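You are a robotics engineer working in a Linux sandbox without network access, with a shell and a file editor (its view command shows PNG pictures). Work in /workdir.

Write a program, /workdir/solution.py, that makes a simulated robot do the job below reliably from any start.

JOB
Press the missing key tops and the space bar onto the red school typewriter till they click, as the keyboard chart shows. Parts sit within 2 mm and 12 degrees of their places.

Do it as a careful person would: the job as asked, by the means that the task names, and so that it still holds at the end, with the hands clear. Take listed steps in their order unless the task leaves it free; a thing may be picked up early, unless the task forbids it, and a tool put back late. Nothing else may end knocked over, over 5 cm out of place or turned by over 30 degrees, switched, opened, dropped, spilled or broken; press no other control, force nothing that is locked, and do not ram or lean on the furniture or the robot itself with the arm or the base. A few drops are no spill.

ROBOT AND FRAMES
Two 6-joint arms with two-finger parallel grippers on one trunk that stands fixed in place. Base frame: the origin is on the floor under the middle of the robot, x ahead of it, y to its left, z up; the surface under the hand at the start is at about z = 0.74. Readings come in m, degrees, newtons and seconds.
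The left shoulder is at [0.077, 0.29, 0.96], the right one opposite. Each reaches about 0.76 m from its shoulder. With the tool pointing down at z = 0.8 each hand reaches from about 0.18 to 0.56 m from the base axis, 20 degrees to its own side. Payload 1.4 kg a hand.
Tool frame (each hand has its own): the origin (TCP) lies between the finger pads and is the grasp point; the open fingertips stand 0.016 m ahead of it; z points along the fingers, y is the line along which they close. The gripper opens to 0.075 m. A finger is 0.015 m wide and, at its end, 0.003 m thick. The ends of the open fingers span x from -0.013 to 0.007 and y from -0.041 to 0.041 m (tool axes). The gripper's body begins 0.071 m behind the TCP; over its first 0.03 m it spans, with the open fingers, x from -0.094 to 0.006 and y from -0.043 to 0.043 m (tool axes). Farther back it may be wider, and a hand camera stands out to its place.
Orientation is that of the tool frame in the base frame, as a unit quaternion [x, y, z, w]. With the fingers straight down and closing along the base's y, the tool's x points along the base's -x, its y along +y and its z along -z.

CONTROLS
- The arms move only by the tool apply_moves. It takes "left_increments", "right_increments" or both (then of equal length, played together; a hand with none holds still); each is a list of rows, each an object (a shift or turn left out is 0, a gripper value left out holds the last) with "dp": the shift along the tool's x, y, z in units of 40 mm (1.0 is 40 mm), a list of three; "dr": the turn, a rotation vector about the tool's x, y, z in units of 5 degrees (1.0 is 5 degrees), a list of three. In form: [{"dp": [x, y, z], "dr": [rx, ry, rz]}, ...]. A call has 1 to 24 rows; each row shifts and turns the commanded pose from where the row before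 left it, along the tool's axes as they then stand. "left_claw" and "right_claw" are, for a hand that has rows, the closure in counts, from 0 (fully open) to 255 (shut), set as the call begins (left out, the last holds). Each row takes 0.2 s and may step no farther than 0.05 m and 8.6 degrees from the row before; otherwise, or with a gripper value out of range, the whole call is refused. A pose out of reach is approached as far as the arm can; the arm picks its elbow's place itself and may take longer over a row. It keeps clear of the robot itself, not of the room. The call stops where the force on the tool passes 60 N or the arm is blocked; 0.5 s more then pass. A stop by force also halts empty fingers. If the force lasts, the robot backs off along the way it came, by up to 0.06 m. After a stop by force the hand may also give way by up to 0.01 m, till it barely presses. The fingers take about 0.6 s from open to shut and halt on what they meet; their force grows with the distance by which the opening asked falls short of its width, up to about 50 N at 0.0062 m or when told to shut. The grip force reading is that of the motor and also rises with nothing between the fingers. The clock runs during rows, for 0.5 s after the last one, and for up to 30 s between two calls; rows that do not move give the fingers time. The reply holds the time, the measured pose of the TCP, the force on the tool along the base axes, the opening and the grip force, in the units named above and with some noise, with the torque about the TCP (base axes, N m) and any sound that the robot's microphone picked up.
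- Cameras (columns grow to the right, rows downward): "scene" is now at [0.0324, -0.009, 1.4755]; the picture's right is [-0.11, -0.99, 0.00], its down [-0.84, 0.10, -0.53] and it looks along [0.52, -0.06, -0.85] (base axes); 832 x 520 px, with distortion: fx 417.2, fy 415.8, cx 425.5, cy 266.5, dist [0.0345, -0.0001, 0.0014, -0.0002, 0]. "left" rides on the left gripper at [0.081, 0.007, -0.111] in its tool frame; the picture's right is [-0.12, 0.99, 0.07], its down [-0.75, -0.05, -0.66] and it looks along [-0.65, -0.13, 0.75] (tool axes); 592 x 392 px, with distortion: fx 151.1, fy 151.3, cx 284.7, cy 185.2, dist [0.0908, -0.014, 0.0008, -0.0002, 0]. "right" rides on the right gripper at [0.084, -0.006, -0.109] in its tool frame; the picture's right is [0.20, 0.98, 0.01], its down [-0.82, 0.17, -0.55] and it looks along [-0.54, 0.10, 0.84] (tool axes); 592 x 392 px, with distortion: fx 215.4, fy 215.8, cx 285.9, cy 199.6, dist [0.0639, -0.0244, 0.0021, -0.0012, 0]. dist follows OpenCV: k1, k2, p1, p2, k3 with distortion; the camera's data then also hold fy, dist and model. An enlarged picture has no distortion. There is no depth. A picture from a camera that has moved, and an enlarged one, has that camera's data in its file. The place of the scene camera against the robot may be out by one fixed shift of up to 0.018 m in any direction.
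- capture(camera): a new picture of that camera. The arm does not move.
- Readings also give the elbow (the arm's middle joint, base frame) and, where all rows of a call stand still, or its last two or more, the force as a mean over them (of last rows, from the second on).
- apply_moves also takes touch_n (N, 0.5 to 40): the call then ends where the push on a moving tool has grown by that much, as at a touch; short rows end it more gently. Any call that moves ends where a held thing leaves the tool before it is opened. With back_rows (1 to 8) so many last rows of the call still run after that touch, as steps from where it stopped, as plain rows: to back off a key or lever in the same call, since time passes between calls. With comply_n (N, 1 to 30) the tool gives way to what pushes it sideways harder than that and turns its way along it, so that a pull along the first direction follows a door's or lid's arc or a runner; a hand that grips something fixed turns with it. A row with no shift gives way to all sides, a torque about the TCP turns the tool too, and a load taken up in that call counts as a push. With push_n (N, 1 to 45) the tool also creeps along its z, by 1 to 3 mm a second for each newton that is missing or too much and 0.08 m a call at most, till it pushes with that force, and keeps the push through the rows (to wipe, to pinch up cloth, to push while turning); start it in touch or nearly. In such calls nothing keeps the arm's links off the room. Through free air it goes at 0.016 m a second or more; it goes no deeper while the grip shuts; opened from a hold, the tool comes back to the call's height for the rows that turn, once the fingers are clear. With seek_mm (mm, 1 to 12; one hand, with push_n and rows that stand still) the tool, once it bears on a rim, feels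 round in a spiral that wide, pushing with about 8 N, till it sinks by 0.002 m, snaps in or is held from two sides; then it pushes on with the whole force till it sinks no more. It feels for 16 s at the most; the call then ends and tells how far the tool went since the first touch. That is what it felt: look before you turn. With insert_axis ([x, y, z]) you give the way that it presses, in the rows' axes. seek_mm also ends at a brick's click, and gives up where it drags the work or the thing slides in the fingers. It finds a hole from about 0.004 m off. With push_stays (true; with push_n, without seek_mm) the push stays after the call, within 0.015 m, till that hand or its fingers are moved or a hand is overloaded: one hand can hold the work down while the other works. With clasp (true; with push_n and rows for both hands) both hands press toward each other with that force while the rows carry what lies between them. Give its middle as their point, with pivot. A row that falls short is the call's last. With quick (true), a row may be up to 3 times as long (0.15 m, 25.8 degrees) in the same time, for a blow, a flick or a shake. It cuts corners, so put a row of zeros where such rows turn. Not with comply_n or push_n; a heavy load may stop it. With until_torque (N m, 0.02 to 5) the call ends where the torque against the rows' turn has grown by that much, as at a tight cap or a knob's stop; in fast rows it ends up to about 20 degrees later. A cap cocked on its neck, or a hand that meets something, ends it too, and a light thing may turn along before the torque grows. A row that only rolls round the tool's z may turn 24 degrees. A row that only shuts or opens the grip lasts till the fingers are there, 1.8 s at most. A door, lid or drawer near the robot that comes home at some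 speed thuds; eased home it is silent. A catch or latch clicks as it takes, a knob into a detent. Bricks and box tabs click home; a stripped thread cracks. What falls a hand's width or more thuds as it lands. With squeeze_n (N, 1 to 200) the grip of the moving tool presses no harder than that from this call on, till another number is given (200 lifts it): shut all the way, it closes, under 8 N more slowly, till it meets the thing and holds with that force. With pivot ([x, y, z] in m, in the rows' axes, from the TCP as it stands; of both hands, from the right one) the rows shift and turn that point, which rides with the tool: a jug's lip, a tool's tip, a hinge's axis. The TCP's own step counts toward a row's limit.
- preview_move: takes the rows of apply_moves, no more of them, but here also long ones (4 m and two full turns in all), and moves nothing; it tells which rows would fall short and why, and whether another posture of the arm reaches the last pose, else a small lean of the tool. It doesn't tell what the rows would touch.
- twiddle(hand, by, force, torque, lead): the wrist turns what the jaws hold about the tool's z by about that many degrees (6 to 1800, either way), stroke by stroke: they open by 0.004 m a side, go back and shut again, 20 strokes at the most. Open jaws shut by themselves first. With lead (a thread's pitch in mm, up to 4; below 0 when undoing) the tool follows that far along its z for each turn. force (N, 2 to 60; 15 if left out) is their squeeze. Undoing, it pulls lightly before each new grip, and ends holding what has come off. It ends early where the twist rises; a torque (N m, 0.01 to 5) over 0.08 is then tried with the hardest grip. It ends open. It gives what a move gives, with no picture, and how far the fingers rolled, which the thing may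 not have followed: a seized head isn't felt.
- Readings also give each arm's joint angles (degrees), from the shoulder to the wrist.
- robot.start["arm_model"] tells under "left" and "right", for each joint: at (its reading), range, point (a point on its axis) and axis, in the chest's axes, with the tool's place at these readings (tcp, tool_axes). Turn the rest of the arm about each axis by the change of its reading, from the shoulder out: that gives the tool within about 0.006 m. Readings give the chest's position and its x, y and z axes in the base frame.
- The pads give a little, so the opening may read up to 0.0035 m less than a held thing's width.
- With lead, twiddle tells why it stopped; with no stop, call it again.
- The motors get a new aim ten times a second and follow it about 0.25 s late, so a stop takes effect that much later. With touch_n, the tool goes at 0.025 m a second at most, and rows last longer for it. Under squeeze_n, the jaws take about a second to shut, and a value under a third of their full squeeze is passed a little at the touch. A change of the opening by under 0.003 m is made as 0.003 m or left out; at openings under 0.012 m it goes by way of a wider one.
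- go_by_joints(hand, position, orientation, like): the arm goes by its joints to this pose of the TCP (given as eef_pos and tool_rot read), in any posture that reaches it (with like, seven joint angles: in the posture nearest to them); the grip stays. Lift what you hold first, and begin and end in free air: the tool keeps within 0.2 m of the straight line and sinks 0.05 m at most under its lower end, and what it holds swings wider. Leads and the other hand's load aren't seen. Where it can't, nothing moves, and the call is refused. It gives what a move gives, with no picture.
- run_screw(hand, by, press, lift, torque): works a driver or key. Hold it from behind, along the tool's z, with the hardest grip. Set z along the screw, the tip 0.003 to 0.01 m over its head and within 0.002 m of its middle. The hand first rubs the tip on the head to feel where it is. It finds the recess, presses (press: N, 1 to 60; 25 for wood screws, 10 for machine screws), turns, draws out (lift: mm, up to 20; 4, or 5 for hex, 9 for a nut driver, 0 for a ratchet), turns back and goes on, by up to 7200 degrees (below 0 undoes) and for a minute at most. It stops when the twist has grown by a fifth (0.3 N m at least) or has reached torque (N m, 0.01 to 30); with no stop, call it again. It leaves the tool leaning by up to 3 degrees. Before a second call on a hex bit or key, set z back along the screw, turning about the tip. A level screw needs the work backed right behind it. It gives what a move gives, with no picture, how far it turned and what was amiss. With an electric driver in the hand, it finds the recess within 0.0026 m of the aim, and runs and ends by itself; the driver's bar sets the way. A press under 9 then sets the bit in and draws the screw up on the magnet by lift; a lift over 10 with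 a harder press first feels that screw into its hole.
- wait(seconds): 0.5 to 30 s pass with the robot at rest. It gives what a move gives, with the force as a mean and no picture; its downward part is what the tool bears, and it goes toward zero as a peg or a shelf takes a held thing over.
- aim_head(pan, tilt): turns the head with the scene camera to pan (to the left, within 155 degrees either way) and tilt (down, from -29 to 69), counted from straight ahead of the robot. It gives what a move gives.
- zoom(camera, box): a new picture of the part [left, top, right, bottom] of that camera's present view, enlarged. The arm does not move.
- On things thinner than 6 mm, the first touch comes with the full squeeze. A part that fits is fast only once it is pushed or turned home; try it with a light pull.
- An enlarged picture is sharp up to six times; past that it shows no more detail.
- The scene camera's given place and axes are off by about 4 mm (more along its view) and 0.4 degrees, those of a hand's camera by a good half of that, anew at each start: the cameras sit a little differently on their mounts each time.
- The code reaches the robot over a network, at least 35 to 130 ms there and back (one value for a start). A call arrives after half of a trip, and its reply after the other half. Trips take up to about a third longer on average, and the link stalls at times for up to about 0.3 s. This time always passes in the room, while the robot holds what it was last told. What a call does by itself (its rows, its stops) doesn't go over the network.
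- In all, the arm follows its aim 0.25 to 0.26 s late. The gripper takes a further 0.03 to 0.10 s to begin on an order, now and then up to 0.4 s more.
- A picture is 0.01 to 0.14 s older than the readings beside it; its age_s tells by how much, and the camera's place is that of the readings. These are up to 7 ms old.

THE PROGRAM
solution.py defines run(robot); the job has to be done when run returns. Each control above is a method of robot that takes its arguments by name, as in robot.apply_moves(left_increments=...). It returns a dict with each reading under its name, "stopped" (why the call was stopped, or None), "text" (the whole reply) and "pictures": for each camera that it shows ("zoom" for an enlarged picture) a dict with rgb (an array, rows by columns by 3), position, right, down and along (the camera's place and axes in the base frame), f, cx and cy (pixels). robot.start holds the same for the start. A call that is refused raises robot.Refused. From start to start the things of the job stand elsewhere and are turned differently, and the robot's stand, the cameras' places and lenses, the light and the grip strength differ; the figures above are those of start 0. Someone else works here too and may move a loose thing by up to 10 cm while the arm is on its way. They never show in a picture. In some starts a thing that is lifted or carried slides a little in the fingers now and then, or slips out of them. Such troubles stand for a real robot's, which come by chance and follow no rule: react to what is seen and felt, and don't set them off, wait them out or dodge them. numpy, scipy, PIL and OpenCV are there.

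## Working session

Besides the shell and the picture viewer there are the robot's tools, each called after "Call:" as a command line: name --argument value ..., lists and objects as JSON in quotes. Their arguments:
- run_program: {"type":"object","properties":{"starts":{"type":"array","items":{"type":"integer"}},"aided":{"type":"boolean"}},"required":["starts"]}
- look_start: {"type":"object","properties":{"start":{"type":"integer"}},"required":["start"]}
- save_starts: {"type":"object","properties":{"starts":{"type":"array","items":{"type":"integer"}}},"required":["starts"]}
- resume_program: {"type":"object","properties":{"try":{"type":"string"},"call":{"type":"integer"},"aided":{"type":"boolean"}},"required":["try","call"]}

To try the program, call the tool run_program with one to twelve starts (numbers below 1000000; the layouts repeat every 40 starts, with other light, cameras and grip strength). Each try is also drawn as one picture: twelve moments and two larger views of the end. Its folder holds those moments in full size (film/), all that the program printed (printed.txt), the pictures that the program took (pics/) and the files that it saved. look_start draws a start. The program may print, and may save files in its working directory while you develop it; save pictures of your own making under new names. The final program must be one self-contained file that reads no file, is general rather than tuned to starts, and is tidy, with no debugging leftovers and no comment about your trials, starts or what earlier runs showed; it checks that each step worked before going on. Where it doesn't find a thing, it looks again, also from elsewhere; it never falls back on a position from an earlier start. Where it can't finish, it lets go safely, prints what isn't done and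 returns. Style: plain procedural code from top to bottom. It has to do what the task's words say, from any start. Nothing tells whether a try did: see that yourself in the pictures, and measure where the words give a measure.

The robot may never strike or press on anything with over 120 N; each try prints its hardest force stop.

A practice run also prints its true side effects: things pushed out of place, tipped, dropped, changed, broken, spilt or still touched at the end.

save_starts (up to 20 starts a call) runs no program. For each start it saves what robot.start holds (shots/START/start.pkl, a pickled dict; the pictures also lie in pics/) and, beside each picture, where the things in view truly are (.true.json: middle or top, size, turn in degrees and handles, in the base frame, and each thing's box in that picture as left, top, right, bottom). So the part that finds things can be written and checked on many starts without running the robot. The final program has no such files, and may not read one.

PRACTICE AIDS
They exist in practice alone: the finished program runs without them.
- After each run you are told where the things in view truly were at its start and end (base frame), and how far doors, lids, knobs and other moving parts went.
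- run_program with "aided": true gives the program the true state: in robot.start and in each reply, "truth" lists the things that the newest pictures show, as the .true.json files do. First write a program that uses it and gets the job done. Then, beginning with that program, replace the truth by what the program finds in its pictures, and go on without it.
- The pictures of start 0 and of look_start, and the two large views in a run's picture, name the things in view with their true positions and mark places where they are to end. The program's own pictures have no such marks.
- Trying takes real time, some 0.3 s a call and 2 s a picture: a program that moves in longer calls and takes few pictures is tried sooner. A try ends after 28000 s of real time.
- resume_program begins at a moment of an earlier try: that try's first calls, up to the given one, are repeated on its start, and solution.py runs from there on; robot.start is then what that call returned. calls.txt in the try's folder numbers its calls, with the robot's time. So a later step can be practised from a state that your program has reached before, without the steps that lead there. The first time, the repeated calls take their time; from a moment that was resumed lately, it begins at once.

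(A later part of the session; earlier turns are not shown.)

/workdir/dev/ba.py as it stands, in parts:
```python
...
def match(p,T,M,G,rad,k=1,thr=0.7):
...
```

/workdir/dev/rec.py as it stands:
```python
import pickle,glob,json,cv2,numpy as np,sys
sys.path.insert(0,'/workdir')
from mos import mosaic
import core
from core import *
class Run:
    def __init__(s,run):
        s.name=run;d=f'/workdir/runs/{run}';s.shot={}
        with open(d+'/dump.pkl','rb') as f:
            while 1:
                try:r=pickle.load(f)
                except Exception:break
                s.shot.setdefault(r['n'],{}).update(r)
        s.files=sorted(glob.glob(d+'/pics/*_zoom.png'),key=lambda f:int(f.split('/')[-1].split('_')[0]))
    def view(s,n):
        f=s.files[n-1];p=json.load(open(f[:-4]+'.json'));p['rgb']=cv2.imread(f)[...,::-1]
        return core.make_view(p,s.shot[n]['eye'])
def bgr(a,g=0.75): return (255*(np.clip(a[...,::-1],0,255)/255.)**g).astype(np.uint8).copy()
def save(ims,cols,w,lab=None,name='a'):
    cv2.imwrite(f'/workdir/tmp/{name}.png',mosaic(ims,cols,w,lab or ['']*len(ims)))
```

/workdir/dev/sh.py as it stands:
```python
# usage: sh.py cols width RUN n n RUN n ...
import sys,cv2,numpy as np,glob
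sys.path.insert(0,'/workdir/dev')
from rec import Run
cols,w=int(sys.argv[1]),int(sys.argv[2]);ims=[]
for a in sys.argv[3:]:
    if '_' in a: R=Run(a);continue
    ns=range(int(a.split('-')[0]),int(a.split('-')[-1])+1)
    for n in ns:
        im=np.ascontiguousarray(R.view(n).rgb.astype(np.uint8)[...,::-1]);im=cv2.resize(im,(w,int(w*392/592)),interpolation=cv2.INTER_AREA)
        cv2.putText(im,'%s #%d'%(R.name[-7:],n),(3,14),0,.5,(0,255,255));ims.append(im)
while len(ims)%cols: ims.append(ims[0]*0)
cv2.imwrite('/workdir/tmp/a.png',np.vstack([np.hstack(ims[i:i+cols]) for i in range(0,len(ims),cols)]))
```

View /workdir/tmp/a.png

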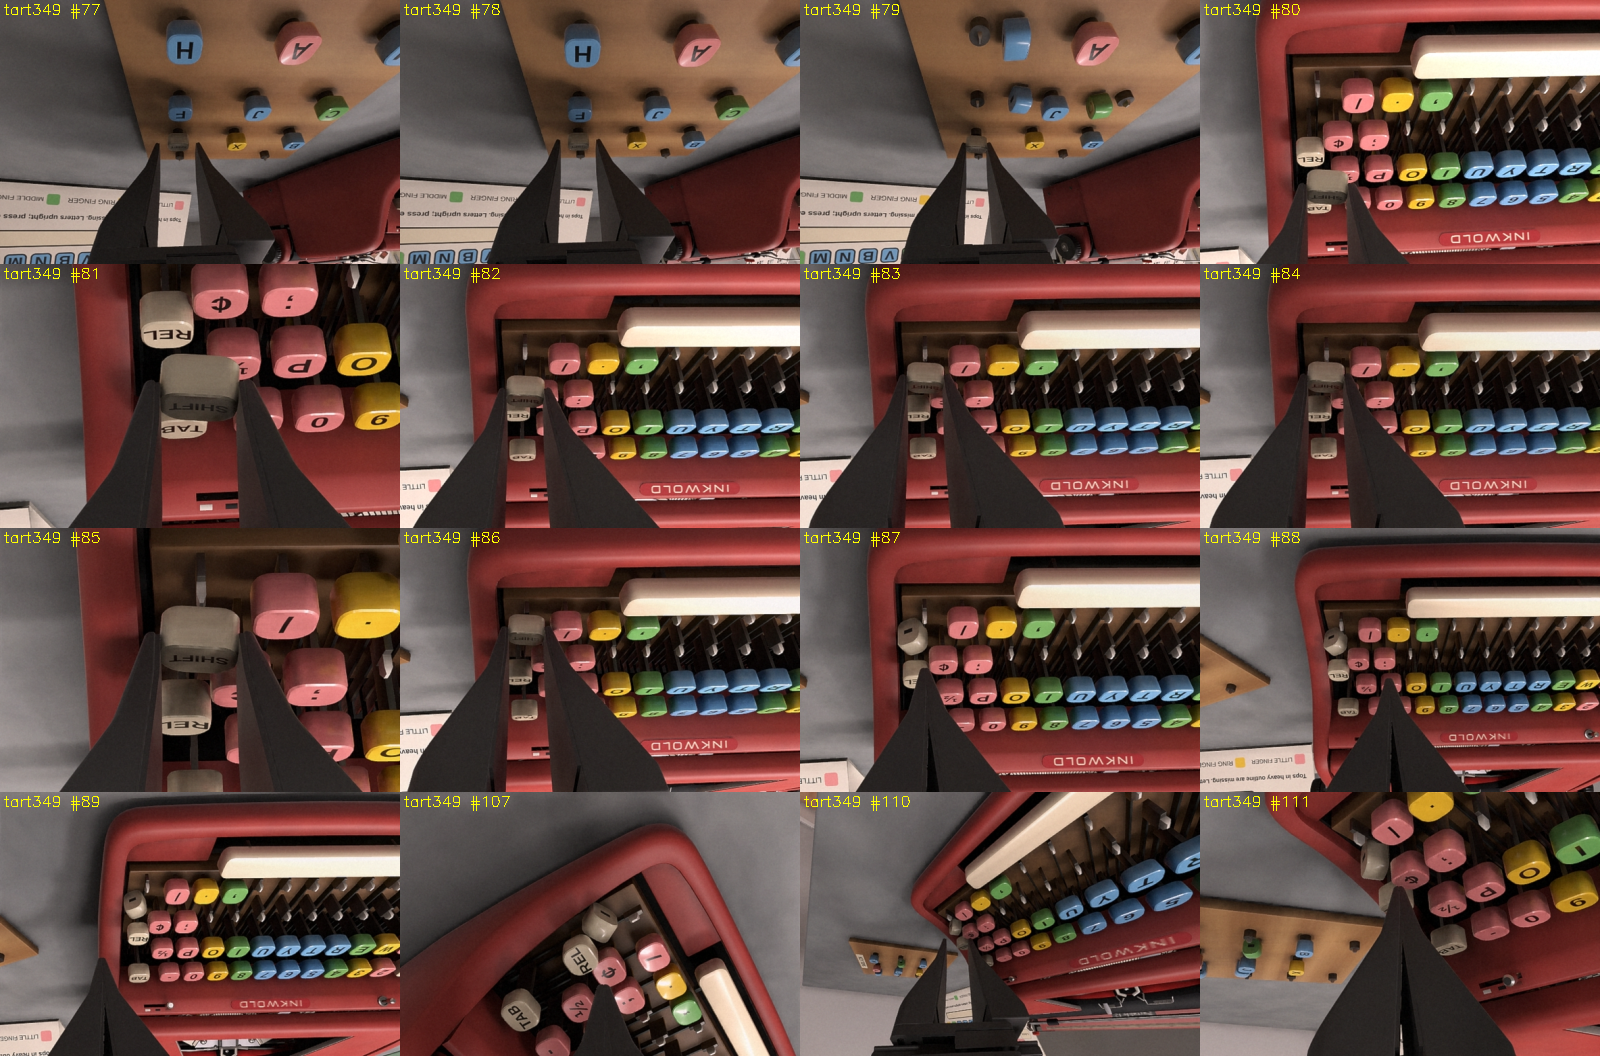

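```bash
cd /workdir; ls -lt dev | awk '{print $6,$7,$8,$9}' | tr '\n' ';' | cut -c1-3000; echo; grep -l -i "jolt\|hop" dev/*.py; cat dev/th.py
```

```text
   ;Jan 5 21:10 tp.py;Jan 5 21:10 core.py;Jan 5 21:10 p9.py;Jan 5 21:10 p4.py;Jan 5 21:10 p6.py;Jan 5 21:02 bak37;Jan 5 21:02 old;Jan 5 21:02 __pycache__;Jan 5 20:22 p7.py;Jan 5 20:20 p0.py;Jan 5 20:20 p5.py;Jan 5 20:20 p3.py;Jan 5 20:20 p2.py;Jan 5 20:20 glyphs.txt;Jan 5 20:20 p1.py;Jan 5 20:11 tq.py;Jan 5 20:10 th0.py;Jan 5 18:04 e35.py;Jan 5 17:51 e34.py;Jan 5 17:48 e33.py;Jan 5 17:46 th.py;Jan 5 16:24 x2.py;Jan 5 16:20 ts.py;Jan 5 15:49 ov.py;Jan 5 15:44 x1c.py;Jan 5 15:41 x1b.py;Jan 5 15:41 x1a.py;Jan 5 15:20 x1.py;Jan 5 15:20 sk.py;Jan 5 15:17 jolt.py;Jan 5 13:51 t44.py;Jan 5 13:18 mv.py;Jan 5 12:50 t43.py;Jan 5 12:47 t42.py;Jan 5 12:47 t41.py;Jan 5 11:38 t32.py;Jan 5 11:35 sm.py;Jan 5 10:49 t31.py;Jan 5 10:47 t30.py;Jan 5 09:50 dr.py;Jan 5 09:41 e32.py;Jan 5 09:40 t24.py;Jan 5 09:07 e31.py;Jan 5 09:05 t23.py;Jan 5 08:43 e30.py;Jan 5 08:17 e29.py;Jan 5 08:09 t22.py;Jan 5 08:03 t21.py;Jan 5 08:02 fe.py;Jan 5 07:58 t17.py;Jan 5 06:44 t20.py;Jan 5 06:43 e28.py;Jan 5 06:42 t19.py;Jan 5 06:35 e27.py;Jan 5 06:24 e26.py;Jan 5 06:21 e25.py;Jan 5 06:19 t18.py;Jan 5 05:52 e24.py;Jan 5 05:03 e3.py;Jan 5 04:56 e2.py;Jan 5 03:57 t16.py;Jan 5 03:54 t15.py;Jan 5 03:53 t14.py;Jan 5 03:46 cl.py;Jan 5 03:44 t13.py;Jan 5 03:42 t12.py;Jan 5 03:05 t11.py;Jan 5 03:05 t10.py;Jan 5 01:54 e23.py;Jan 5 01:53 e22.py;Jan 5 01:52 e21.py;Jan 5 01:51 e20.py;Jan 5 01:48 top.py;Jan 5 01:33 lay.py;Jan 5 01:33 e19.py;Jan 5 01:29 e18.py;Jan 5 01:28 er.py;Jan 5 01:28 t6.py;Jan 5 01:28 t5.py;Jan 5 01:28 tz.py;Jan 5 01:27 al.py;Jan 5 01:27 sh.py;Jan 5 01:12 t2.py;Jan 5 01:09 t3.py;Jan 5 01:09 ba4.py;Jan 5 01:08 cr.py;Jan 5 01:07 ev.py;Jan 5 01:07 lg.sh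;Jan 5 00:50 ed.py;Jan 5 00:48 ba3.py;Jan 5 00:46 rec.py;Jan 5 00:29 t1.py;Jan 5 00:29 build.py;Jan 5 00:26 stems.py;Jan 5 00:26 meas.py;Jan 5 00:26 outl.py;Jan 5 00:15 reach.py;Jan 5 00:11 exp.py;Jan 5 00:11 ba.py;Jan 5 00:10 dish.py;Jan 5 00:07 fing.py;Jan 5 00:04 vis.py;Jan 5 00:02 kfit.py;Jan 5 00:02 model.pkl;Jan 5 00:02 mkmodel.py;Jan 5 00:02 r1.pkl;Jan 5 00:02 barack.py;Jan 4 23:59 m2.pkl;Jan 4 23:59 ba2.py;Jan 4 23:58 m1.pkl;Jan 4 23:58 m0.pkl;Jan 4 23:58 init_model.py;Jan 4 23:55 kin.py;

dev/x1a.py
import pickle,sys,numpy as np
f=open('/workdir/runs/%s/dump.pkl'%sys.argv[1],'rb'); last={}
hi=int(sys.argv[2]) if len(sys.argv)>2 else 10**9
while True:
    try: d=pickle.load(f)
    except Exception: break
    if d['n']>hi: break
    for t in d.get('truth') or []:
        k=t['name']
        if 'rack' in k or 'shift' in k: k+=str(t['centre'][1]>0)
        if 'typew' in k: continue
        c=np.array(t['centre'])
        if k in last and np.linalg.norm(c-last[k][1])>0.004: print(k,last[k][0],last[k][1],'->',d['n'],c)
        last[k]=(d['n'],c)
```

```bash
cd /workdir/dev; cat jolt.py; echo ------; cat x1a.py; echo -----; cat x1b.py; echo -----; cat x1c.py; echo ----; cat x1.py; echo ----; cat x2.py
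```

```text
import re,glob,numpy as np
rows=[]
for d in sorted(glob.glob('/workdir/runs/0[234][0-9]_*/log.txt')):
    n=int(d.split('/')[-2][:3])
    if n<25: continue
    L=open(d).read().split('\n');part=None;al=None
    for i,l in enumerate(L):
        m=re.search(r'PART (space bar|\S+) (\S+) \S+ (\S+) (\S+)',l)
        if m: part=m.groups()
        m=re.search(r'align 0 \[(.*?)\] \[(.*?)\] #\d+ \((\d+), (\d+), (\d+)',l)
        if m: al=np.array((m[1]+' '+m[2]).split(),float);rack=int(m[5])>0
        m=re.search(r'gripped (\S+) (\S+) (\S+) \[(.*?)\] \[(.*?)\] .* \[(.*?)\]$',l)
        if m and al is not None: rows.append((d.split('/')[-2],l.split()[0],part,al,np.array(m[6].split(','),float),np.array(m[5].split(),float),float(m[1])-float(m[2]),rack))
        m=re.search(r' opening (\S+)',l)
        if m: print('OPEN',d.split('/')[-2],l.split()[0],part,m[1],al,rack)
print(len(rows))
np.set_printoptions(precision=2,suppress=True)
R=[r for r in rows if r[7] and r[2][0]!='space bar']
s=np.array([np.linalg.norm(r[4][:2]) for r in R]);print(len(R),np.percentile(s,[50,90,99,99.5,100]))
for r in R:
    if np.linalg.norm(r[4][:2])>1.3 or abs(r[5]).max()>2: print(r[0],r[1],r[2],r[3][:3],r[4],r[5],round(r[6],2))
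------
import re,glob,sys,pickle,numpy as np
T=[]
for d in sorted(glob.glob('/workdir/runs/%s_*'%sys.argv[1])):
    tr={};f=open(d+'/dump.pkl','rb')
    while 1:
        try:x=pickle.load(f)
        except EOFError:break
        if 'truth' in x: tr[x['n']]={t['name']:np.array(t['centre']+[t['yaw']/1000])*1000 for t in x['truth'] or []}
    for l in open(d+'/log.txt'):
        m=re.search(r'align 0 \[(.*?)\].* #(\d+)',l)
        if m:n=int(m[2]);al=np.array(m[1].split(),float)
        if 'TRIAL' in l:
            w=l.split();a,b,c=tr[n],tr[n+1],tr.get(n+2,tr[n+1])
            def jump(a,b):
                ks=[k for k in a if k in b and 'key' in k];D=np.array([b[k]-a[k] for k in ks]).reshape(-1,4)
                return (np.linalg.norm(D[:,:3],axis=1).max(),abs(D[:,3]).max()) if len(D) else (0,0)
            T.append(dict(run=d[-8:],n=n,name=w[2],hand=w[3],sq=w[4],q=int(w[5]),off=float(w[6]),sh=float(w[7]),tot=float(w[8]),first=float(w[10]),op=float(w[11]),gf=float(w[12]),dt=float(w[13]),stop=w[14]=='True',j=jump(a,b),j2=jump(b,c),al=al))
if __name__=='__main__':
  for sq in sorted({t['sq'] for t in T}):
    R=[t for t in T if t['sq']==sq];e=np.array([abs(t['sh']-t['off']) for t in R])
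    print(sq,len(R),'first',np.percentile([t['first'] for t in R],[10,50,90]),'gf',np.percentile([t['gf'] for t in R],[10,50,90]),'dt',np.median([t['dt'] for t in R]),'excess',np.percentile(e,[50,90,99]).round(2),'jolts',sum(t['j'][0]>4.5 or t['stop'] for t in R),'yaw>5',sum(t['j'][1]>5 for t in R),'after',sum(t['j2'][0]>4.5 for t in R))
  for t in T:
    if t['j'][0]>4.5 or t['j2'][0]>4.5 or t['stop']: print(t['run'],t['n'],t['name'],t['sq'],'q',t['q'],'off',t['off'],'sh',t['sh'],t['tot'],'op',t['first'],t['op'],'z',t['al'][2],int(t['stop']),np.round(t['j']),np.round(t['j2']))
-----
import re,glob,sys,pickle,numpy as np
T=[]
for d in sorted(glob.glob('/workdir/runs/%s_*'%sys.argv[1])):
    tr={};f=open(d+'/dump.pkl','rb')
    while 1:
        try:x=pickle.load(f)
        except EOFError:break
        if 'truth' in x: tr[x['n']]={t['name']:np.array(t['centre']+[t['yaw']/1000,t['tilt']/1000])*1000 for t in x['truth'] or []}
    last=None
    for l in open(d+'/log.txt'):
        m=re.search(r'align 0 \[(.*?)\] \[(.*?)\].* #(\d+)',l)
        if m:n=int(m[3]);al=np.array((m[1]+' '+m[2]).split(),float)
        if 'TRIAL' in l:
            w=l.split();a,b=tr[n],tr[n+1];me='letter %s key top'%w[2].lower()
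            ks=[k for k in a if k in b and 'key' in k and k!=me and me in a and np.linalg.norm(a[k][:2]-a[me][:2])<130]
            if len(ks)<2 or me not in b: continue
            D=np.array([b[k]-a[k] for k in ks]);y=D[:,3]-float(w[9])
            i=i+1 if last==w[2] else 0;last=w[2]
            T.append(dict(run=d[-8:],n=n,i=i,name=w[2],sq=w[4],q=abs(int(w[5])),off=float(w[6]),sh=float(w[7]),al=al,shock=abs(y).max()>1.9,my=b[me][3]-a[me][3],tilt=b[me][4],y=abs(y).max()))
print(len(T),sum(t['shock'] for t in T))
def by(name,f):
    G={}
    for t in T:G.setdefault(f(t),[]).append(t['shock'])
    print(name,' '.join('%s:%d/%d'%(k,sum(v),len(v)) for k,v in sorted(G.items())))
by('sq',lambda t:t['sq']);by('q',lambda t:t['q']);by('run',lambda t:t['run']);by('name',lambda t:t['name']);by('i',lambda t:min(t['i'],3))
by('offx',lambda t:int(np.clip(round(t['al'][0]*2),-4,4)) if t['q']==0 else 9);by('offy',lambda t:int(np.clip(round(t['al'][1]*2),-4,4)) if t['q'] else 9)
by('sh',lambda t:min(int(abs(t['sh'])*4),6));by('z',lambda t:int(np.clip(round(t['al'][2]*2),-2,2)));by('myyaw',lambda t:int(min(abs(t['my']),5)));by('tilt',lambda t:int(min(t['tilt'],5)))
-----
import sys;sys.argv=['','043']
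from x1a import *
import cv2
im=np.full((2*260,8*200,3),255,np.uint8)
for i,r in enumerate(sorted({t['run'] for t in T})):
  for j,h in enumerate(('left','right')):
    ox,oy=100+200*i,130+260*j
    cv2.line(im,(ox-95,oy),(ox+95,oy),(0,0,0));cv2.line(im,(ox,oy-120),(ox,oy+120),(0,0,0));cv2.line(im,(ox-80,oy+80),(ox+80,oy-80),(200,200,200))
    cv2.putText(im,r[-4:]+h[0],(ox-90,oy-105),0,.5,(0,0,0))
    for t in T:
      if t['run']==r and t['hand']==h: cv2.circle(im,(int(ox+40*t['off']),int(oy-40*t['sh'])),2,(0,0,255) if t['q']==0 else (255,0,0),-1)
cv2.imwrite('/workdir/tmp/a.png',im)
----


def run(robot):
    cv2.setNumThreads(1)
    job = begin(robot)
    survey(job); calibrate_both(job)
    rng = np.random.default_rng(int(1e4 * robot.start["left_eef_pos"][0]))
    n = 0
    for name in "MVFGCLHZ":
        part = next(p for p in job.parts if p.name == name)
        hand = "right" if name in "MFCH" else "left"
        def trial(job):
            nonlocal n
            thing, place = part.on, part.place
            grips = np.array([g for c, g in grips_for(part) if (abs(g[0, 1]) > 0.5) == (name not in "MVH")])
            grip = grips[ease(job, hand, thing, place, grips).argmax()]
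            width = width_in(job, part, grip)
            make_room(job, hand)
            view = approach(job, hand, thing, place, grip, 35, width + 11)
            inspect(job, hand, part, view)
            align(job, hand, thing, place, grip, 9, (2.5, 2.5, 3, 3, 3, 3))
            for i in range(15):
                n += 1
                squeeze = (6, 3, 1)[n % 3]
                aside = rng.choice((-1, 1)) * rng.uniform(0.3, 1.6)
                align(job, hand, thing, place, grip @ shift(y=aside), 0, (3, 3, 3, 3, 3, 3))
                before = frame_of(job, thing, hand) @ place
                off = deviation(job, hand, thing, place, grip)[:3, 3]
                t = job.now["clock"]
                play(job, hand, [{}] * 6, 0, squeeze_n=squeeze)
                first, stop, dt = opening(job, hand), job.now["stopped"], job.now["clock"] - t
                if first > width + 1.2 and not stop:
                    play(job, hand, [{}] * 16, 0, squeeze_n=squeeze)
                look(job, hand, thing, place[:3, 3], NEAR)
                d = inv(before) @ frame_of(job, thing, hand) @ place
                note(job, "TRIAL", name, hand, squeeze, round(yaw_of(grip) - 90), float(off @ grip[:3, 1]), float(d[:3, 3] @ grip[:3, 1]), float(norm(d[:2, 3])), float(turn_of(d)[2]), float(first - width), float(opening(job, hand) - width), job.now[hand + "_grip_force"], float(dt), bool(stop))
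                bad = abs(opening(job, hand) - width) > 1.5
                play(job, hand, [{}] * 4, width + 11)
                if bad or norm(d[:2, 3]) > 4:
                    break
            lift(job, hand, thing, 35)
        if part.on is not None:
            attempt(job, trial)
----


whole_run = run
def run(robot):
    if robot.start["left_eef_pos"][1] > 0.5:
        return whole_run(robot)
    cv2.setNumThreads(1)
    job = begin(robot)
    survey(job); calibrate_both(job)
    for hand in HANDS: overlook(job, hand, job.keyboard)
    by = lambda name: next(p for p in job.parts[::-1] if p.name == name)
    for name, stem in (("SHIFT", "K"), ("B", "G"), ("N", "V"), ("X", "S"), ("K", "D"), ("C", "N"), ("G", "J")):
        part, stop = by(name), (job.keyboard, by(stem).seat)
        def trial(job):
            source = part.on, part.place
            for a, b, options in ((source, stop, grips_for(part)), (stop, stop, grips_for(part)[:16]), (stop, source, grips_for(part)[:16])):
                hold = best_hold(job, part, options, a, [b])
                note(job, "PART", part.name, hold.hand, hold.room, yaw_of(hold.grip) - 90, np.degrees(np.arcsin(-hold.grip[2, 0])), hold.target[1][:2, 3], time.process_time())
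                if hold.room < 8: hold = best_hold(job, part, grips_for(part), a, [b])
                make_room(job, hold.hand)
                set_down(job, hold.hand, part, pick(job, hold.hand, part, hold.grip), *b)
        attempt(job, trial)
```

```bash
cd /workdir/dev; python3 x1a.py 043 | cut -c1-200; python3 x1b.py 043 | cut -c1-250; sed -i 's/0\[234\]\[0-9\]/0[2345][0-9]/' jolt.py; python3 jolt.py | tail -32 | cut -c1-200
```

```text
1 302 first [-0.19   0.16   0.526] gf [4.8 5.5 6.1] dt 2.7 excess [0.58 1.24 2.  ] jolts 3 yaw>5 11 after 1
3 303 first [-0.19  0.1   0.49] gf [5.4 6.4 7.1] dt 2.7 excess [0.56 1.2  2.19] jolts 6 yaw>5 17 after 4
6 301 first [-0.39 -0.03  0.29] gf [ 5.8  8.6 10.4] dt 2.7 excess [0.6  1.23 2.09] jolts 3 yaw>5 7 after 5
3_start0 264 Z 1 q 0 off -0.08 sh -0.55 1.13 op -0.2 -0.2 z -0.09 0 [24.  5.] [1. 3.]
3_start1 38 M 6 q -90 off -0.94 sh -1.2 1.39 op 0.16 0.16 z 0.06 0 [2. 0.] [5. 1.]
3_start1 52 M 3 q -90 off -0.94 sh -0.29 0.42 op 0.16 0.16 z -0.31 0 [1. 1.] [5. 2.]
3_start1 63 V 3 q -90 off -4.92 sh -0.24 0.41 op 1.76 1.76 z 0.17 1 [1. 0.] [282. 110.]
3_start1 71 F 3 q 0 off 2.31 sh 1.58 1.58 op 0.17 0.17 z 0.66 0 [2. 6.] [361. 166.]
3_start1 73 F 1 q 0 off 1.46 sh 0.52 0.93 op 1.47 1.47 z 0.34 0 [13. 19.] [0. 0.]
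3_start1 193 H 6 q -90 off -0.31 sh -0.72 0.72 op 0.16 0.16 z 0.19 0 [1. 1.] [5. 2.]
start151 65 V 3 q 90 off 0.21 sh 0.18 0.81 op 0.55 0.55 z 0.21 0 [ 21. 168.] [1. 0.]
3_start2 243 H 6 q 90 off -1.39 sh -4.0 4.51 op 0.53 0.53 z 0.39 0 [34.  3.] [ 9. 10.]
3_start4 239 H 6 q -90 off -0.36 sh 2.2 2.23 op -0.39 -0.39 z 0.5 1 [7. 2.] [4. 3.]
3_start4 241 H 3 q -90 off -0.11 sh 0.2 0.51 op -0.09 -0.09 z 0.11 0 [1. 3.] [18. 12.]
3_start5 264 Z 3 q 0 off 1.51 sh 6.07 6.76 op 1.71 1.71 z 0.87 0 [ 7. 13.] [0. 0.]
_start55 57 M 6 q 90 off 1.19 sh 0.66 0.73 op 0.19 0.19 z -0.53 0 [0. 0.] [5. 1.]
_start55 65 V 6 q 90 off -2.35 sh -1.59 1.59 op 0.19 0.19 z 1.2 0 [2. 0.] [1009.   51.]
_start55 81 V 1 q 90 off 1.24 sh 0.19 0.26 op 0.19 0.19 z 0.31 0 [1. 1.] [8. 2.]
_start55 84 V 6 q 90 off 2.91 sh -4.72 4.73 op -3.01 -3.01 z -1.12 0 [5. 2.] [1. 1.]
_start55 160 C 3 q 0 off 0.61 sh 1.52 1.53 op 0.36 0.36 z -0.48 0 [21. 11.] [0. 0.]
3_start6 182 C 1 q 0 off 1.03 sh 2.47 2.47 op 0.29 0.29 z 1.09 0 [ 27. 182.] [1. 0.]
3_start6 200 L 3 q 0 off -0.8 sh 0.11 0.11 op 0.29 0.29 z 0.99 0 [31. 48.] [2. 0.]
3_start6 212 L 3 q 0 off 1.15 sh 3.34 3.47 op 0.29 0.29 z -0.09 0 [ 32. 239.] [1. 0.]
790 49
sq 1:15/263 3:21/264 6:13/263
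q 0:35/569 90:14/221
run 3_start0:2/105 3_start1:9/87 3_start2:2/102 3_start4:0/105 3_start5:2/94 3_start6:8/105 _start55:9/102 start151:17/90
name C:11/120 F:3/120 G:9/120 H:8/117 L:4/100 V:6/104 Z:8/109
i 0:2/55 1:4/55 2:2/54 3:41/626
offx -4:2/15 -3:3/40 -2:2/97 -1:6/164 0:10/145 1:10/75 2:2/27 3:0/5 4:0/1 9:14/221
offy -4:0/3 -3:1/9 -2:1/17 -1:4/47 0:2/60 1:5/56 2:1/22 3:0/5 4:0/2 9:35/569
sh 0:11/239 1:4/179 2:6/120 3:9/96 4:3/49 5:3/37 6:13/70
z -2:1/29 -1:1/54 0:17/190 1:14/248 2:16/269
myyaw 0:18/451 1:20/239 2:4/50 3:4/19 4:0/12 5:3/19
tilt 0:18/483 1:12/170 2:8/67 3:1/24 4:1/15 5:9/31
OPEN 049_start313 1083.0 ('H', 'right', '90.0', '10.0') 9.5 [-0.18 -0.45  0.94  0.08 -0.17 -0.09] True
2831
2598 [0.36 0.78 1.33 1.58 6.  ]
027_start55 418.0 ('C', 'right', '0.0', '28.0') [ 0.71 -0.05  0.41] [0.7 2.5 0.1] [0.22 0.03 0.24] 0.07
027_start55 997.6 ('A', 'right', '0.0', '32.0') [-0.61  0.6   0.09] [-1.9  0.6  0. ] [0.86 0.23 0.39] 0.27
027_start72 818.9 ('D', 'left', '0.0', '40.0') [ 0.15  0.26 -0.22] [-1.3  0.3  0.3] [ 0.12  0.17 -0.18] -0.01
030_start107 587.0 ('N', 'left', '0.0', '28.0') [-0.94 -0.93  0.29] [-1.4  0.   0. ] [-0.26  0.07  0.02] -0.35
036_start107 1416.8 ('B', 'right', '90.0', '30.0') [ 0.65  0.72 -0.32] [0.3 1.7 0.5] [ 0.23 -0.31  0.8 ] -0.05
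036_start99 1391.2 ('F', 'right', '0.0', '28.0') [0.05 0.23 0.56] [1.8 3.2 0. ] [-0.91  0.9  -0.92] -0.52
037_start61 1125.4 ('K', 'left', '0.0', '36.0') [-0.3  -0.72 -0.53] [-1.3  0.5  0.4] [0.23 0.06 0.05] 0.03
037_start73 1327.1 ('C', 'right', '90.0', '25.0') [0.69 0.96 0.24] [ 0.1  6.  -0. ] [-0.78  0.14  1.63] 0.28
037_start73 1635.0 ('H', 'right', '90.0', '10.0') [-0.58  0.84 -0.1 ] [0.7 2.2 0.7] [-1.02 -0.04 -0.31] 0.48
039_start120 511.2 ('K', 'left', '0.0', '40.0') [-0.57 -0.42  0.39] [-1.3  0.5  0. ] [-0.25  0.   -0.38] 0.08
039_start130 556.1 ('SHIFT', 'left', '0.0', '28.0') [-0.44  0.08  0.31] [-1.3  0.4  0.3] [ 0.33  0.07 -0.34] 0.46
039_start136 615.0 ('SHIFT', 'left', '0.0', '28.0') [-0.54 -0.03 -0.38] [-1.5 -0.4 -0.4] [ 0.17 -0.13  0.16] 0.13
042_start151 146.3 ('M', 'right', '90.0', '10.0') [0.24 0.61 0.06] [-0.8  2.5  0.3] [-0.36 -0.01  0.89] 0.25
045_start188 934.5 ('F', 'right', '0.0', '28.0') [ 0.21 -0.25 -0.45] [1.3 0.1 0.2] [-0.04 -0.14  0.02] 0.11
045_start35 127.3 ('M', 'right', '90.0', '10.0') [ 0.34 -0.16 -0.27] [-0.1  1.6  0.8] [-0.02 -0.31  0.56] 0.31
046_start0 68.9 ('SHIFT', 'left', '0.0', '36.0') [0.05 0.81 0.1 ] [-1.4  0.   0.1] [-0.11  0.11 -0.12] 0.22
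046_start2 216.2 ('B', 'left', '-90.0', '25.0') [-0.34  0.49 -0.  ] [ 0.9 -1.4 -0.4] [ 0.18 -0.07 -0.86] 0.13
046_start2 585.6 ('C', 'right', '-90.0', '0.0') [ 0.09 -0.02 -0.52] [-1.4 -0.4  0. ] [ 0.27 -0.41  0.1 ] 0.13
047_start137 1015.4 ('D', 'left', '0.0', '28.0') [0.42 0.48 0.1 ] [ 1.3 -0.5 -0.4] [ 0.05 -0.27  0.04] 0.2
047_start202 103.4 ('SHIFT', 'right', '0.0', '28.0') [ 0.21 -0.11 -0.64] [ 0.8  1.6 -0.1] [-0.1   0.29  0.08] 0.16
048_start206 707.0 ('L', 'left', '0.0', '28.0') [ 0.15 -0.11 -0.13] [-1.8  1.2 -0. ] [0.7  0.39 0.5 ] 0.05
049_start288 347.2 ('SHIFT', 'right', '0.0', '28.0') [ 0.18 -0.06 -0.56] [ 0.4  1.9 -0.7] [-0.53  0.36  0.07] 0.07
049_start296 1067.5 ('A', 'right', '90.0', '30.0') [-0.62 -0.37 -0.49] [-0.7  1.3 -0.5] [-0.05  0.2   0.16] 0.44
050_start340 201.4 ('N', 'left', '0.0', '36.0') [-0.36  0.31 -0.15] [-0.9  1.3  0.1] [-0.18  0.25 -0.17] 0.08
050_start340 1043.7 ('F', 'right', '0.0', '32.0') [-0.18 -0.98 -0.16] [ 0.9  1.2 -0.1] [-0.58  0.4  -0.12] 0.28
050_start344 1149.0 ('A', 'right', '0.0', '40.0') [ 0.19 -0.36 -0.27] [-1.4 -0.2 -0.3] [ 0.1   0.39 -0.11] -0.51
051_start349 214.7 ('SHIFT', 'right', '0.0', '28.0') [-0.19 -0.41 -0.65] [ 1.8  0.9 -0.4] [-0.48  0.71 -0.12] -0.07
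051_start367 157.1 ('M', 'right', '90.0', '5.0') [ 0.29 -0.32 -0.02] [-1.3 -0.1 -0.2] [0.01 0.16 0.08] 0.02
051_start378 838.5 ('A', 'right', '90.0', '15.0') [-0.65  0.09 -0.19] [-1.1  1.1  0.1] [-0.38 -0.13 -0.01] 0.21
```

```bash
cd /workdir/dev; cat > j2.py <<'EOF'
import re,glob,pickle,numpy as np,os
tot=0
for d in sorted(glob.glob('/workdir/runs/0[2-9][0-9]_*')):
    n=int(d.split('/')[-1][:3])
    if n<25 or n==43 or not os.path.exists(d+'/dump.pkl'): continue
    tr={};f=open(d+'/dump.pkl','rb')
    while 1:
        try:x=pickle.load(f)
        except Exception:break
        if x.get('truth'): tr[x['n']]={t['name']:np.array(t['centre']+[t['yaw']/1000,t['tilt']/1000])*1000 for t in x['truth'] if 'letter' in t['name']}
    if not tr: continue
    G=[];part=None
    for l in open(d+'/log.txt'):
        m=re.search(r'PART (space bar|\S+) (\S+) \S+ (\S+) (\S+)',l)
        if m: part=m.groups()
        m=re.search(r'gripped .*#(\d+) \((\d+), (\d+), (\d+)',l)
        if m and int(m[4])>0: G.append((int(m[1]),part))
    tot+=len(G)
    first={}
    for g,p in G: first.setdefault(p[0].lower(),g)
    last={};ev={}
    for s in sorted(tr):
        for k,c in tr[s].items():
            nm=k.split()[1]
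            if s>first.get(nm,1e9): continue
            if k in last and last[k][1][4]<12 and c[4]>20: ev.setdefault((last[k][0],s),[]).append(nm)
            last[k]=(s,c)
    for (a,b),v in ev.items():
        at=[p for g,p in G if g==b]; af=[p for g,p in G if a<=g<b]
        print(d.split('/')[-1],a,b,''.join(v),'AT' if at and b==a+1 else 'after',at or af[:1])
print(tot)
EOF
python3 j2.py | cut -c1-150
```

```text
030_start80 503 504 l after []
030_start80 518 519 d after []
030_start81 381 382 j after []
030_start81 396 397 a after []
030_start81 1075 1076 d after []
030_start85 553 554 j after []
030_start85 1229 1230 j after []
036_start107 778 779 c AT [('B', 'right', '90.0', '30.0')]
037_start61 185 186 f after []
037_start61 191 192 f after []
037_start61 195 196 b after []
037_start61 198 199 x after []
039_start136 252 253 s AT [('L', 'left', '0.0', '28.0')]
042_start123 403 404 af after []
042_start135 114 115 j after []
042_start138 459 460 j after []
042_start144 101 102 g after []
042_start144 555 556 l after []
042_start144 841 842 d after []
042_start144 871 872 g after []
045_start35 57 58 b AT [('M', 'right', '90.0', '10.0')]
045_start35 134 135 x after []
045_start57 493 494 k after []
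047_start219 135 136 sdlv after []
048_start206 308 309 sd AT [('L', 'left', '0.0', '28.0')]
048_start97 236 237 g after []
050_start340 92 93 k AT [('N', 'left', '0.0', '36.0')]
051_start349 78 79 fhc AT [('SHIFT', 'right', '0.0', '28.0')]
2682
```

```bash
cd /workdir/dev; cat > j3.py <<'EOF'
import re,glob,numpy as np
N=0;rows=[];allo=[]
for d in sorted(glob.glob('/workdir/runs/0[3-9][0-9]_*/log.txt')):
    n=int(d.split('/')[-2][:3])
    if n<36 or n==43: continue
    T=open(d).read()
    segs=re.split(r'\n(?=\s*\S+ (?:PART|FETCH) )',T)
    for s in segs:
        m=re.match(r'\s*(\S+) PART (\S+) (\S+) \S+ (\S+) (\S+)',s)
        if not m or m[2]=='space': continue
        H=re.findall(r'held #(\d+) \S+ \S+ (\S+) \[(.*?)\]',s)
        if not H: continue
        N+=1
        H=[(int(a),float(b),np.array(c.split(),float)) for a,b,c in H]
        tot=sum(c[1] if abs(float(m[4]))<45 else c[0]*-np.sign(float(m[4])) for a,b,c in H if b>0.56)
        allo.append(tot)
        if abs(tot)>2.3:
            low=[float(x.split()[2]) for x in re.findall(r'lower \S+ \[(.*?)\]',s)]
            print(d.split('/')[-2],m[1],m[2],m[4],m[5],'#%d'%H[0][0],H[0][1],round(tot,1),low[:5],re.findall(r'SETBACK (.{12})',s))
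print(N,np.percentile(allo,[1,5,25,50,75,95,99]).round(1))
EOF
python3 j3.py | cut -c1-170; cd ..; python3 dev/sh.py 3 530 051_start349 79 81 86
```

```text
036_start107 1398.4 B 90.0 30.0 #781 0.59 -3.1 [1.88] []
036_start107 2582.4 F 0.0 36.0 #1471 0.61 4.4 [3.23, 2.28] []
036_start48 278.0 N 0.0 32.0 #138 0.77 -4.0 [2.75] []
036_start48 322.3 B 0.0 28.0 #155 0.84 -3.1 [3.04] []
036_start48 482.0 Z 0.0 28.0 #219 0.75 -4.9 [2.79] []
036_start48 513.0 SHIFT 0.0 28.0 #235 0.69 -2.6 [1.96] []
036_start48 741.5 F 0.0 28.0 #334 0.87 -4.4 [4.08, 3.98, 2.63] []
036_start62 96.0 SHIFT 0.0 28.0 #52 0.74 -3.4 [3.25, 3.24, 2.83] []
036_start62 216.1 B 0.0 28.0 #107 0.79 -2.5 [2.04] []
036_start62 256.7 V 0.0 24.0 #123 0.85 -3.3 [2.55] []
036_start62 647.3 F 0.0 40.0 #290 0.51 4.7 [4.32, 4.28, 3.26, 2.79] []
037_start107 845.1 L 0.0 36.0 #370 0.6 2.3 [4.05, 1.35] []
037_start114 564.5 L -90.0 30.0 #234 0.8 2.9 [2.37] ['the hand cou']
037_start41 481.3 K 0.0 28.0 #219 0.78 -2.5 [2.64] []
037_start42 208.4 B 0.0 28.0 #99 0.57 3.6 [2.6] []
037_start43 372.1 M 0.0 28.0 #145 0.83 -4.0 [2.09] []
037_start43 713.6 L 0.0 28.0 #291 0.84 -3.4 [3.25, 1.77] []
037_start43 1008.6 S 0.0 28.0 #422 0.84 -3.1 [2.53] []
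037_start49 329.4 C 0.0 28.0 #140 0.83 -3.1 [2.68] []
037_start61 1026.8 SHIFT 0.0 28.0 #504 0.63 2.7 [1.4] []
039_start125 530.8 H 0.0 28.0 #230 0.73 -4.7 [1.18] []
039_start127 206.3 B 0.0 28.0 #100 0.89 -3.6 [2.53] []
039_start130 334.8 V 0.0 28.0 #149 0.77 3.1 [2.67] []
039_start130 665.8 J 0.0 36.0 #305 0.65 9.4 [2.39] []
039_start130 806.5 F 0.0 40.0 #360 0.66 -3.0 [3.98, 1.33] []
039_start132 561.5 J 0.0 28.0 #227 0.57 -8.1 [2.25] []
039_start134 602.4 Z 0.0 28.0 #222 0.7 -8.2 [2.4] []
039_start139 1221.0 S 0.0 28.0 #513 0.65 3.1 [1.55] []
042_start140 314.3 B 0.0 28.0 #133 0.91 2.6 [3.44, 1.07] []
042_start140 743.4 H 0.0 28.0 #297 0.89 -3.6 [3.1] []
042_start140 983.9 A 0.0 40.0 #387 0.63 -6.5 [1.36] []
042_start144 3805.7 D 0.0 28.0 #2312 0.77 -3.9 [3.14] []
042_start144 3926.8 S 0.0 28.0 #2379 0.72 -3.6 [1.57] []
042_start145 266.3 N 0.0 36.0 #145 0.73 2.8 [1.53] []
042_start145 318.1 B 0.0 28.0 #163 0.86 -3.6 [3.34, 1.95] []
042_start145 1200.2 L 0.0 40.0 #699 0.82 3.4 [3.0] []
042_start146 1041.3 J 0.0 28.0 #518 0.58 -8.1 [3.0] []
042_start150 153.5 SHIFT 0.0 28.0 #70 0.53 -3.7 [1.43] []
042_start150 306.1 A 0.0 28.0 #132 0.82 -3.1 [1.96] []
042_start150 340.9 B 0.0 36.0 #144 0.68 -5.1 [1.2] []
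042_start150 689.0 J 0.0 36.0 #288 0.49 9.5 [3.34, 3.32, 3.4, 3.29, 2.82] []
045_start144 400.8 B 0.0 28.0 #179 0.63 -3.2 [3.61, 3.39, 2.17] []
045_start144 921.6 F 0.0 36.0 #378 0.69 -3.5 [3.85, 3.86, 3.86, 3.68, 2.91] []
045_start184 108.9 A 0.0 32.0 #70 0.76 -5.4 [2.21] []
045_start184 913.2 G 0.0 28.0 #413 0.58 -4.1 [0.82] []
045_start184 949.7 F 0.0 40.0 #433 0.62 -11.5 [1.37] []
045_start35 651.2 L 0.0 28.0 #322 0.71 -4.1 [1.52] []
045_start35 1002.8 A 90.0 25.0 #479 0.79 -5.8 [3.0] []
045_start39 573.4 J 0.0 28.0 #254 0.62 -3.0 [2.38] []
045_start57 511.7 C -90.0 0.0 #251 0.77 5.0 [4.2, 2.35] []
045_start57 622.7 SHIFT 0.0 28.0 #295 0.57 -3.6 [2.0] []
045_start57 752.4 L 0.0 28.0 #346 0.69 -2.8 [2.33] ['it did not c']
046_start2 328.7 N -90.0 15.0 #145 0.69 -2.6 [2.81] []
046_start2 351.4 X 0.0 28.0 #160 0.7 -3.0 [3.0] []
046_start57 690.5 K 0.0 28.0 #321 0.72 -4.7 [2.62] []
046_start57 894.1 D 0.0 28.0 #413 0.78 -3.8 [2.54] []
046_start57 929.8 S 0.0 28.0 #428 0.69 -3.9 [2.67] []
047_start137 459.1 B 0.0 24.0 #220 0.65 2.4 [2.17] []
047_start177 487.8 B 0.0 24.0 #213 0.71 -3.0 [2.42] []
047_start177 812.8 K 0.0 28.0 #345 0.65 -4.2 [1.99] []
047_start177 948.3 G 0.0 28.0 #400 0.72 -3.2 [1.9] []
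047_start200 487.9 L 0.0 40.0 #231 0.6 4.2 [2.75] []
047_start200 538.6 K 0.0 40.0 #249 0.57 -6.2 [2.97] []
047_start201 177.3 N 0.0 36.0 #93 0.58 2.6 [0.65] []
047_start201 246.0 V 0.0 28.0 #124 0.5 4.5 [2.59] []
047_start202 653.5 F 0.0 28.0 #280 0.63 4.4 [3.08] []
047_start208 92.6 A 0.0 28.0 #55 0.91 -4.6 [3.35, 2.15] []
047_start208 297.8 M 0.0 28.0 #135 0.87 -4.1 [3.38, 1.42] []
047_start208 865.1 G 0.0 28.0 #351 0.71 -3.6 [3.53, 1.47] []
047_start208 906.2 F 0.0 28.0 #369 0.86 -4.3 [3.69, 3.57, 4.26, 3.95, 1.87] []
048_start205 360.9 V 0.0 28.0 #192 0.69 3.0 [1.93] []
048_start206 583.1 X 0.0 28.0 #264 0.73 -4.6 [1.92] []
048_start206 696.5 L 0.0 28.0 #311 0.64 4.8 [5.55, 1.08] []
048_start219 1705.0 Z 0.0 40.0 #574 0.61 -7.1 [2.62] []
048_start219 2180.7 S 0.0 40.0 #769 0.6 -3.8 [0.48] []
048_start242 651.4 Z 0.0 28.0 #313 0.7 -4.0 [1.62] []
048_start242 935.7 H 0.0 28.0 #507 0.6 2.5 [3.21, 2.87] []
048_start242 1114.5 F 0.0 28.0 #589 0.67 -4.5 [1.73] []
048_start97 823.4 Z 0.0 24.0 #404 0.79 -3.0 [1.72] []
049_start283 882.9 SHIFT 0.0 28.0 #386 0.71 -4.3 [2.91] []
049_start307 509.5 B 0.0 36.0 #220 0.76 2.4 [2.22] []
049_start312 183.5 SHIFT 0.0 28.0 #92 0.7 -3.9 [1.37] []
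049_start312 400.1 C 0.0 28.0 #184 0.67 -3.0 [2.83] []
049_start312 667.4 K 0.0 28.0 #295 0.81 -4.0 [1.78] []
049_start313 651.8 X 90.0 15.0 #277 0.83 -2.3 [2.01] []
049_start313 949.9 H 90.0 5.0 #400 0.76 5.3 [7.26, 3.5, 7.43, 7.02] ['it has turne']
050_start322 526.0 K 0.0 40.0 #237 0.47 -7.6 [1.69] []
050_start330 157.9 M 0.0 32.0 #72 0.72 -4.1 [2.32] []
050_start330 286.6 F 0.0 28.0 #131 0.72 4.4 [2.79] []
050_start330 329.7 B 0.0 40.0 #146 0.51 -8.1 [2.15] []
050_start330 834.0 J 0.0 36.0 #356 0.62 -5.3 [1.0] []
050_start330 885.5 H 0.0 40.0 #378 0.57 -8.4 [3.82, 1.06] []
050_start335 549.2 L 0.0 40.0 #248 0.63 2.4 [2.62] []
050_start335 764.5 F 0.0 40.0 #338 0.65 -7.1 [3.28, 1.34] []
050_start340 777.1 K 0.0 40.0 #339 0.64 -3.5 [4.08, 4.06, 2.5] []
050_start340 1069.4 D 0.0 40.0 #460 0.62 -6.6 [3.54, 0.06] []
050_start343 616.4 L 0.0 40.0 #259 0.73 3.1 [2.11] []
050_start343 692.1 K 0.0 40.0 #291 0.67 2.7 [1.77] ['lost from si', 'lost from si']
050_start343 742.2 K 0.0 40.0 #314 0.68 3.0 [1.32] ['the hand cou']
050_start344 363.8 N 0.0 28.0 #163 0.67 -3.4 [1.9] []
050_start344 724.2 L 0.0 36.0 #304 0.6 -5.2 [1.85] []
050_start344 989.0 F 0.0 32.0 #402 0.73 -6.1 [1.63] []
050_start349 683.1 J 0.0 28.0 #275 0.57 -8.3 [3.41, 2.09] []
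050_start350 769.4 J 0.0 36.0 #316 0.59 -6.3 [0.02] []
050_start350 913.2 F 0.0 40.0 #371 0.64 -12.6 [2.83] []
050_start354 724.0 F 0.0 28.0 #285 0.76 2.4 [2.31] []
051_start349 202.9 SHIFT 0.0 28.0 #81 0.62 5.2 [2.46] ['it is no lon']
051_start349 1185.9 K 0.0 36.0 #589 0.7 2.8 [2.51] []
051_start371 132.2 M 0.0 24.0 #64 0.89 -3.1 [2.84] []
051_start371 562.6 K 0.0 28.0 #233 0.8 -2.5 [2.42] []
051_start373 602.1 J 0.0 28.0 #268 0.7 -3.6 [3.25, 1.34] []
2248 [-4.7 -0.7 -0.   0.2  0.5  1.4  2.7]
```

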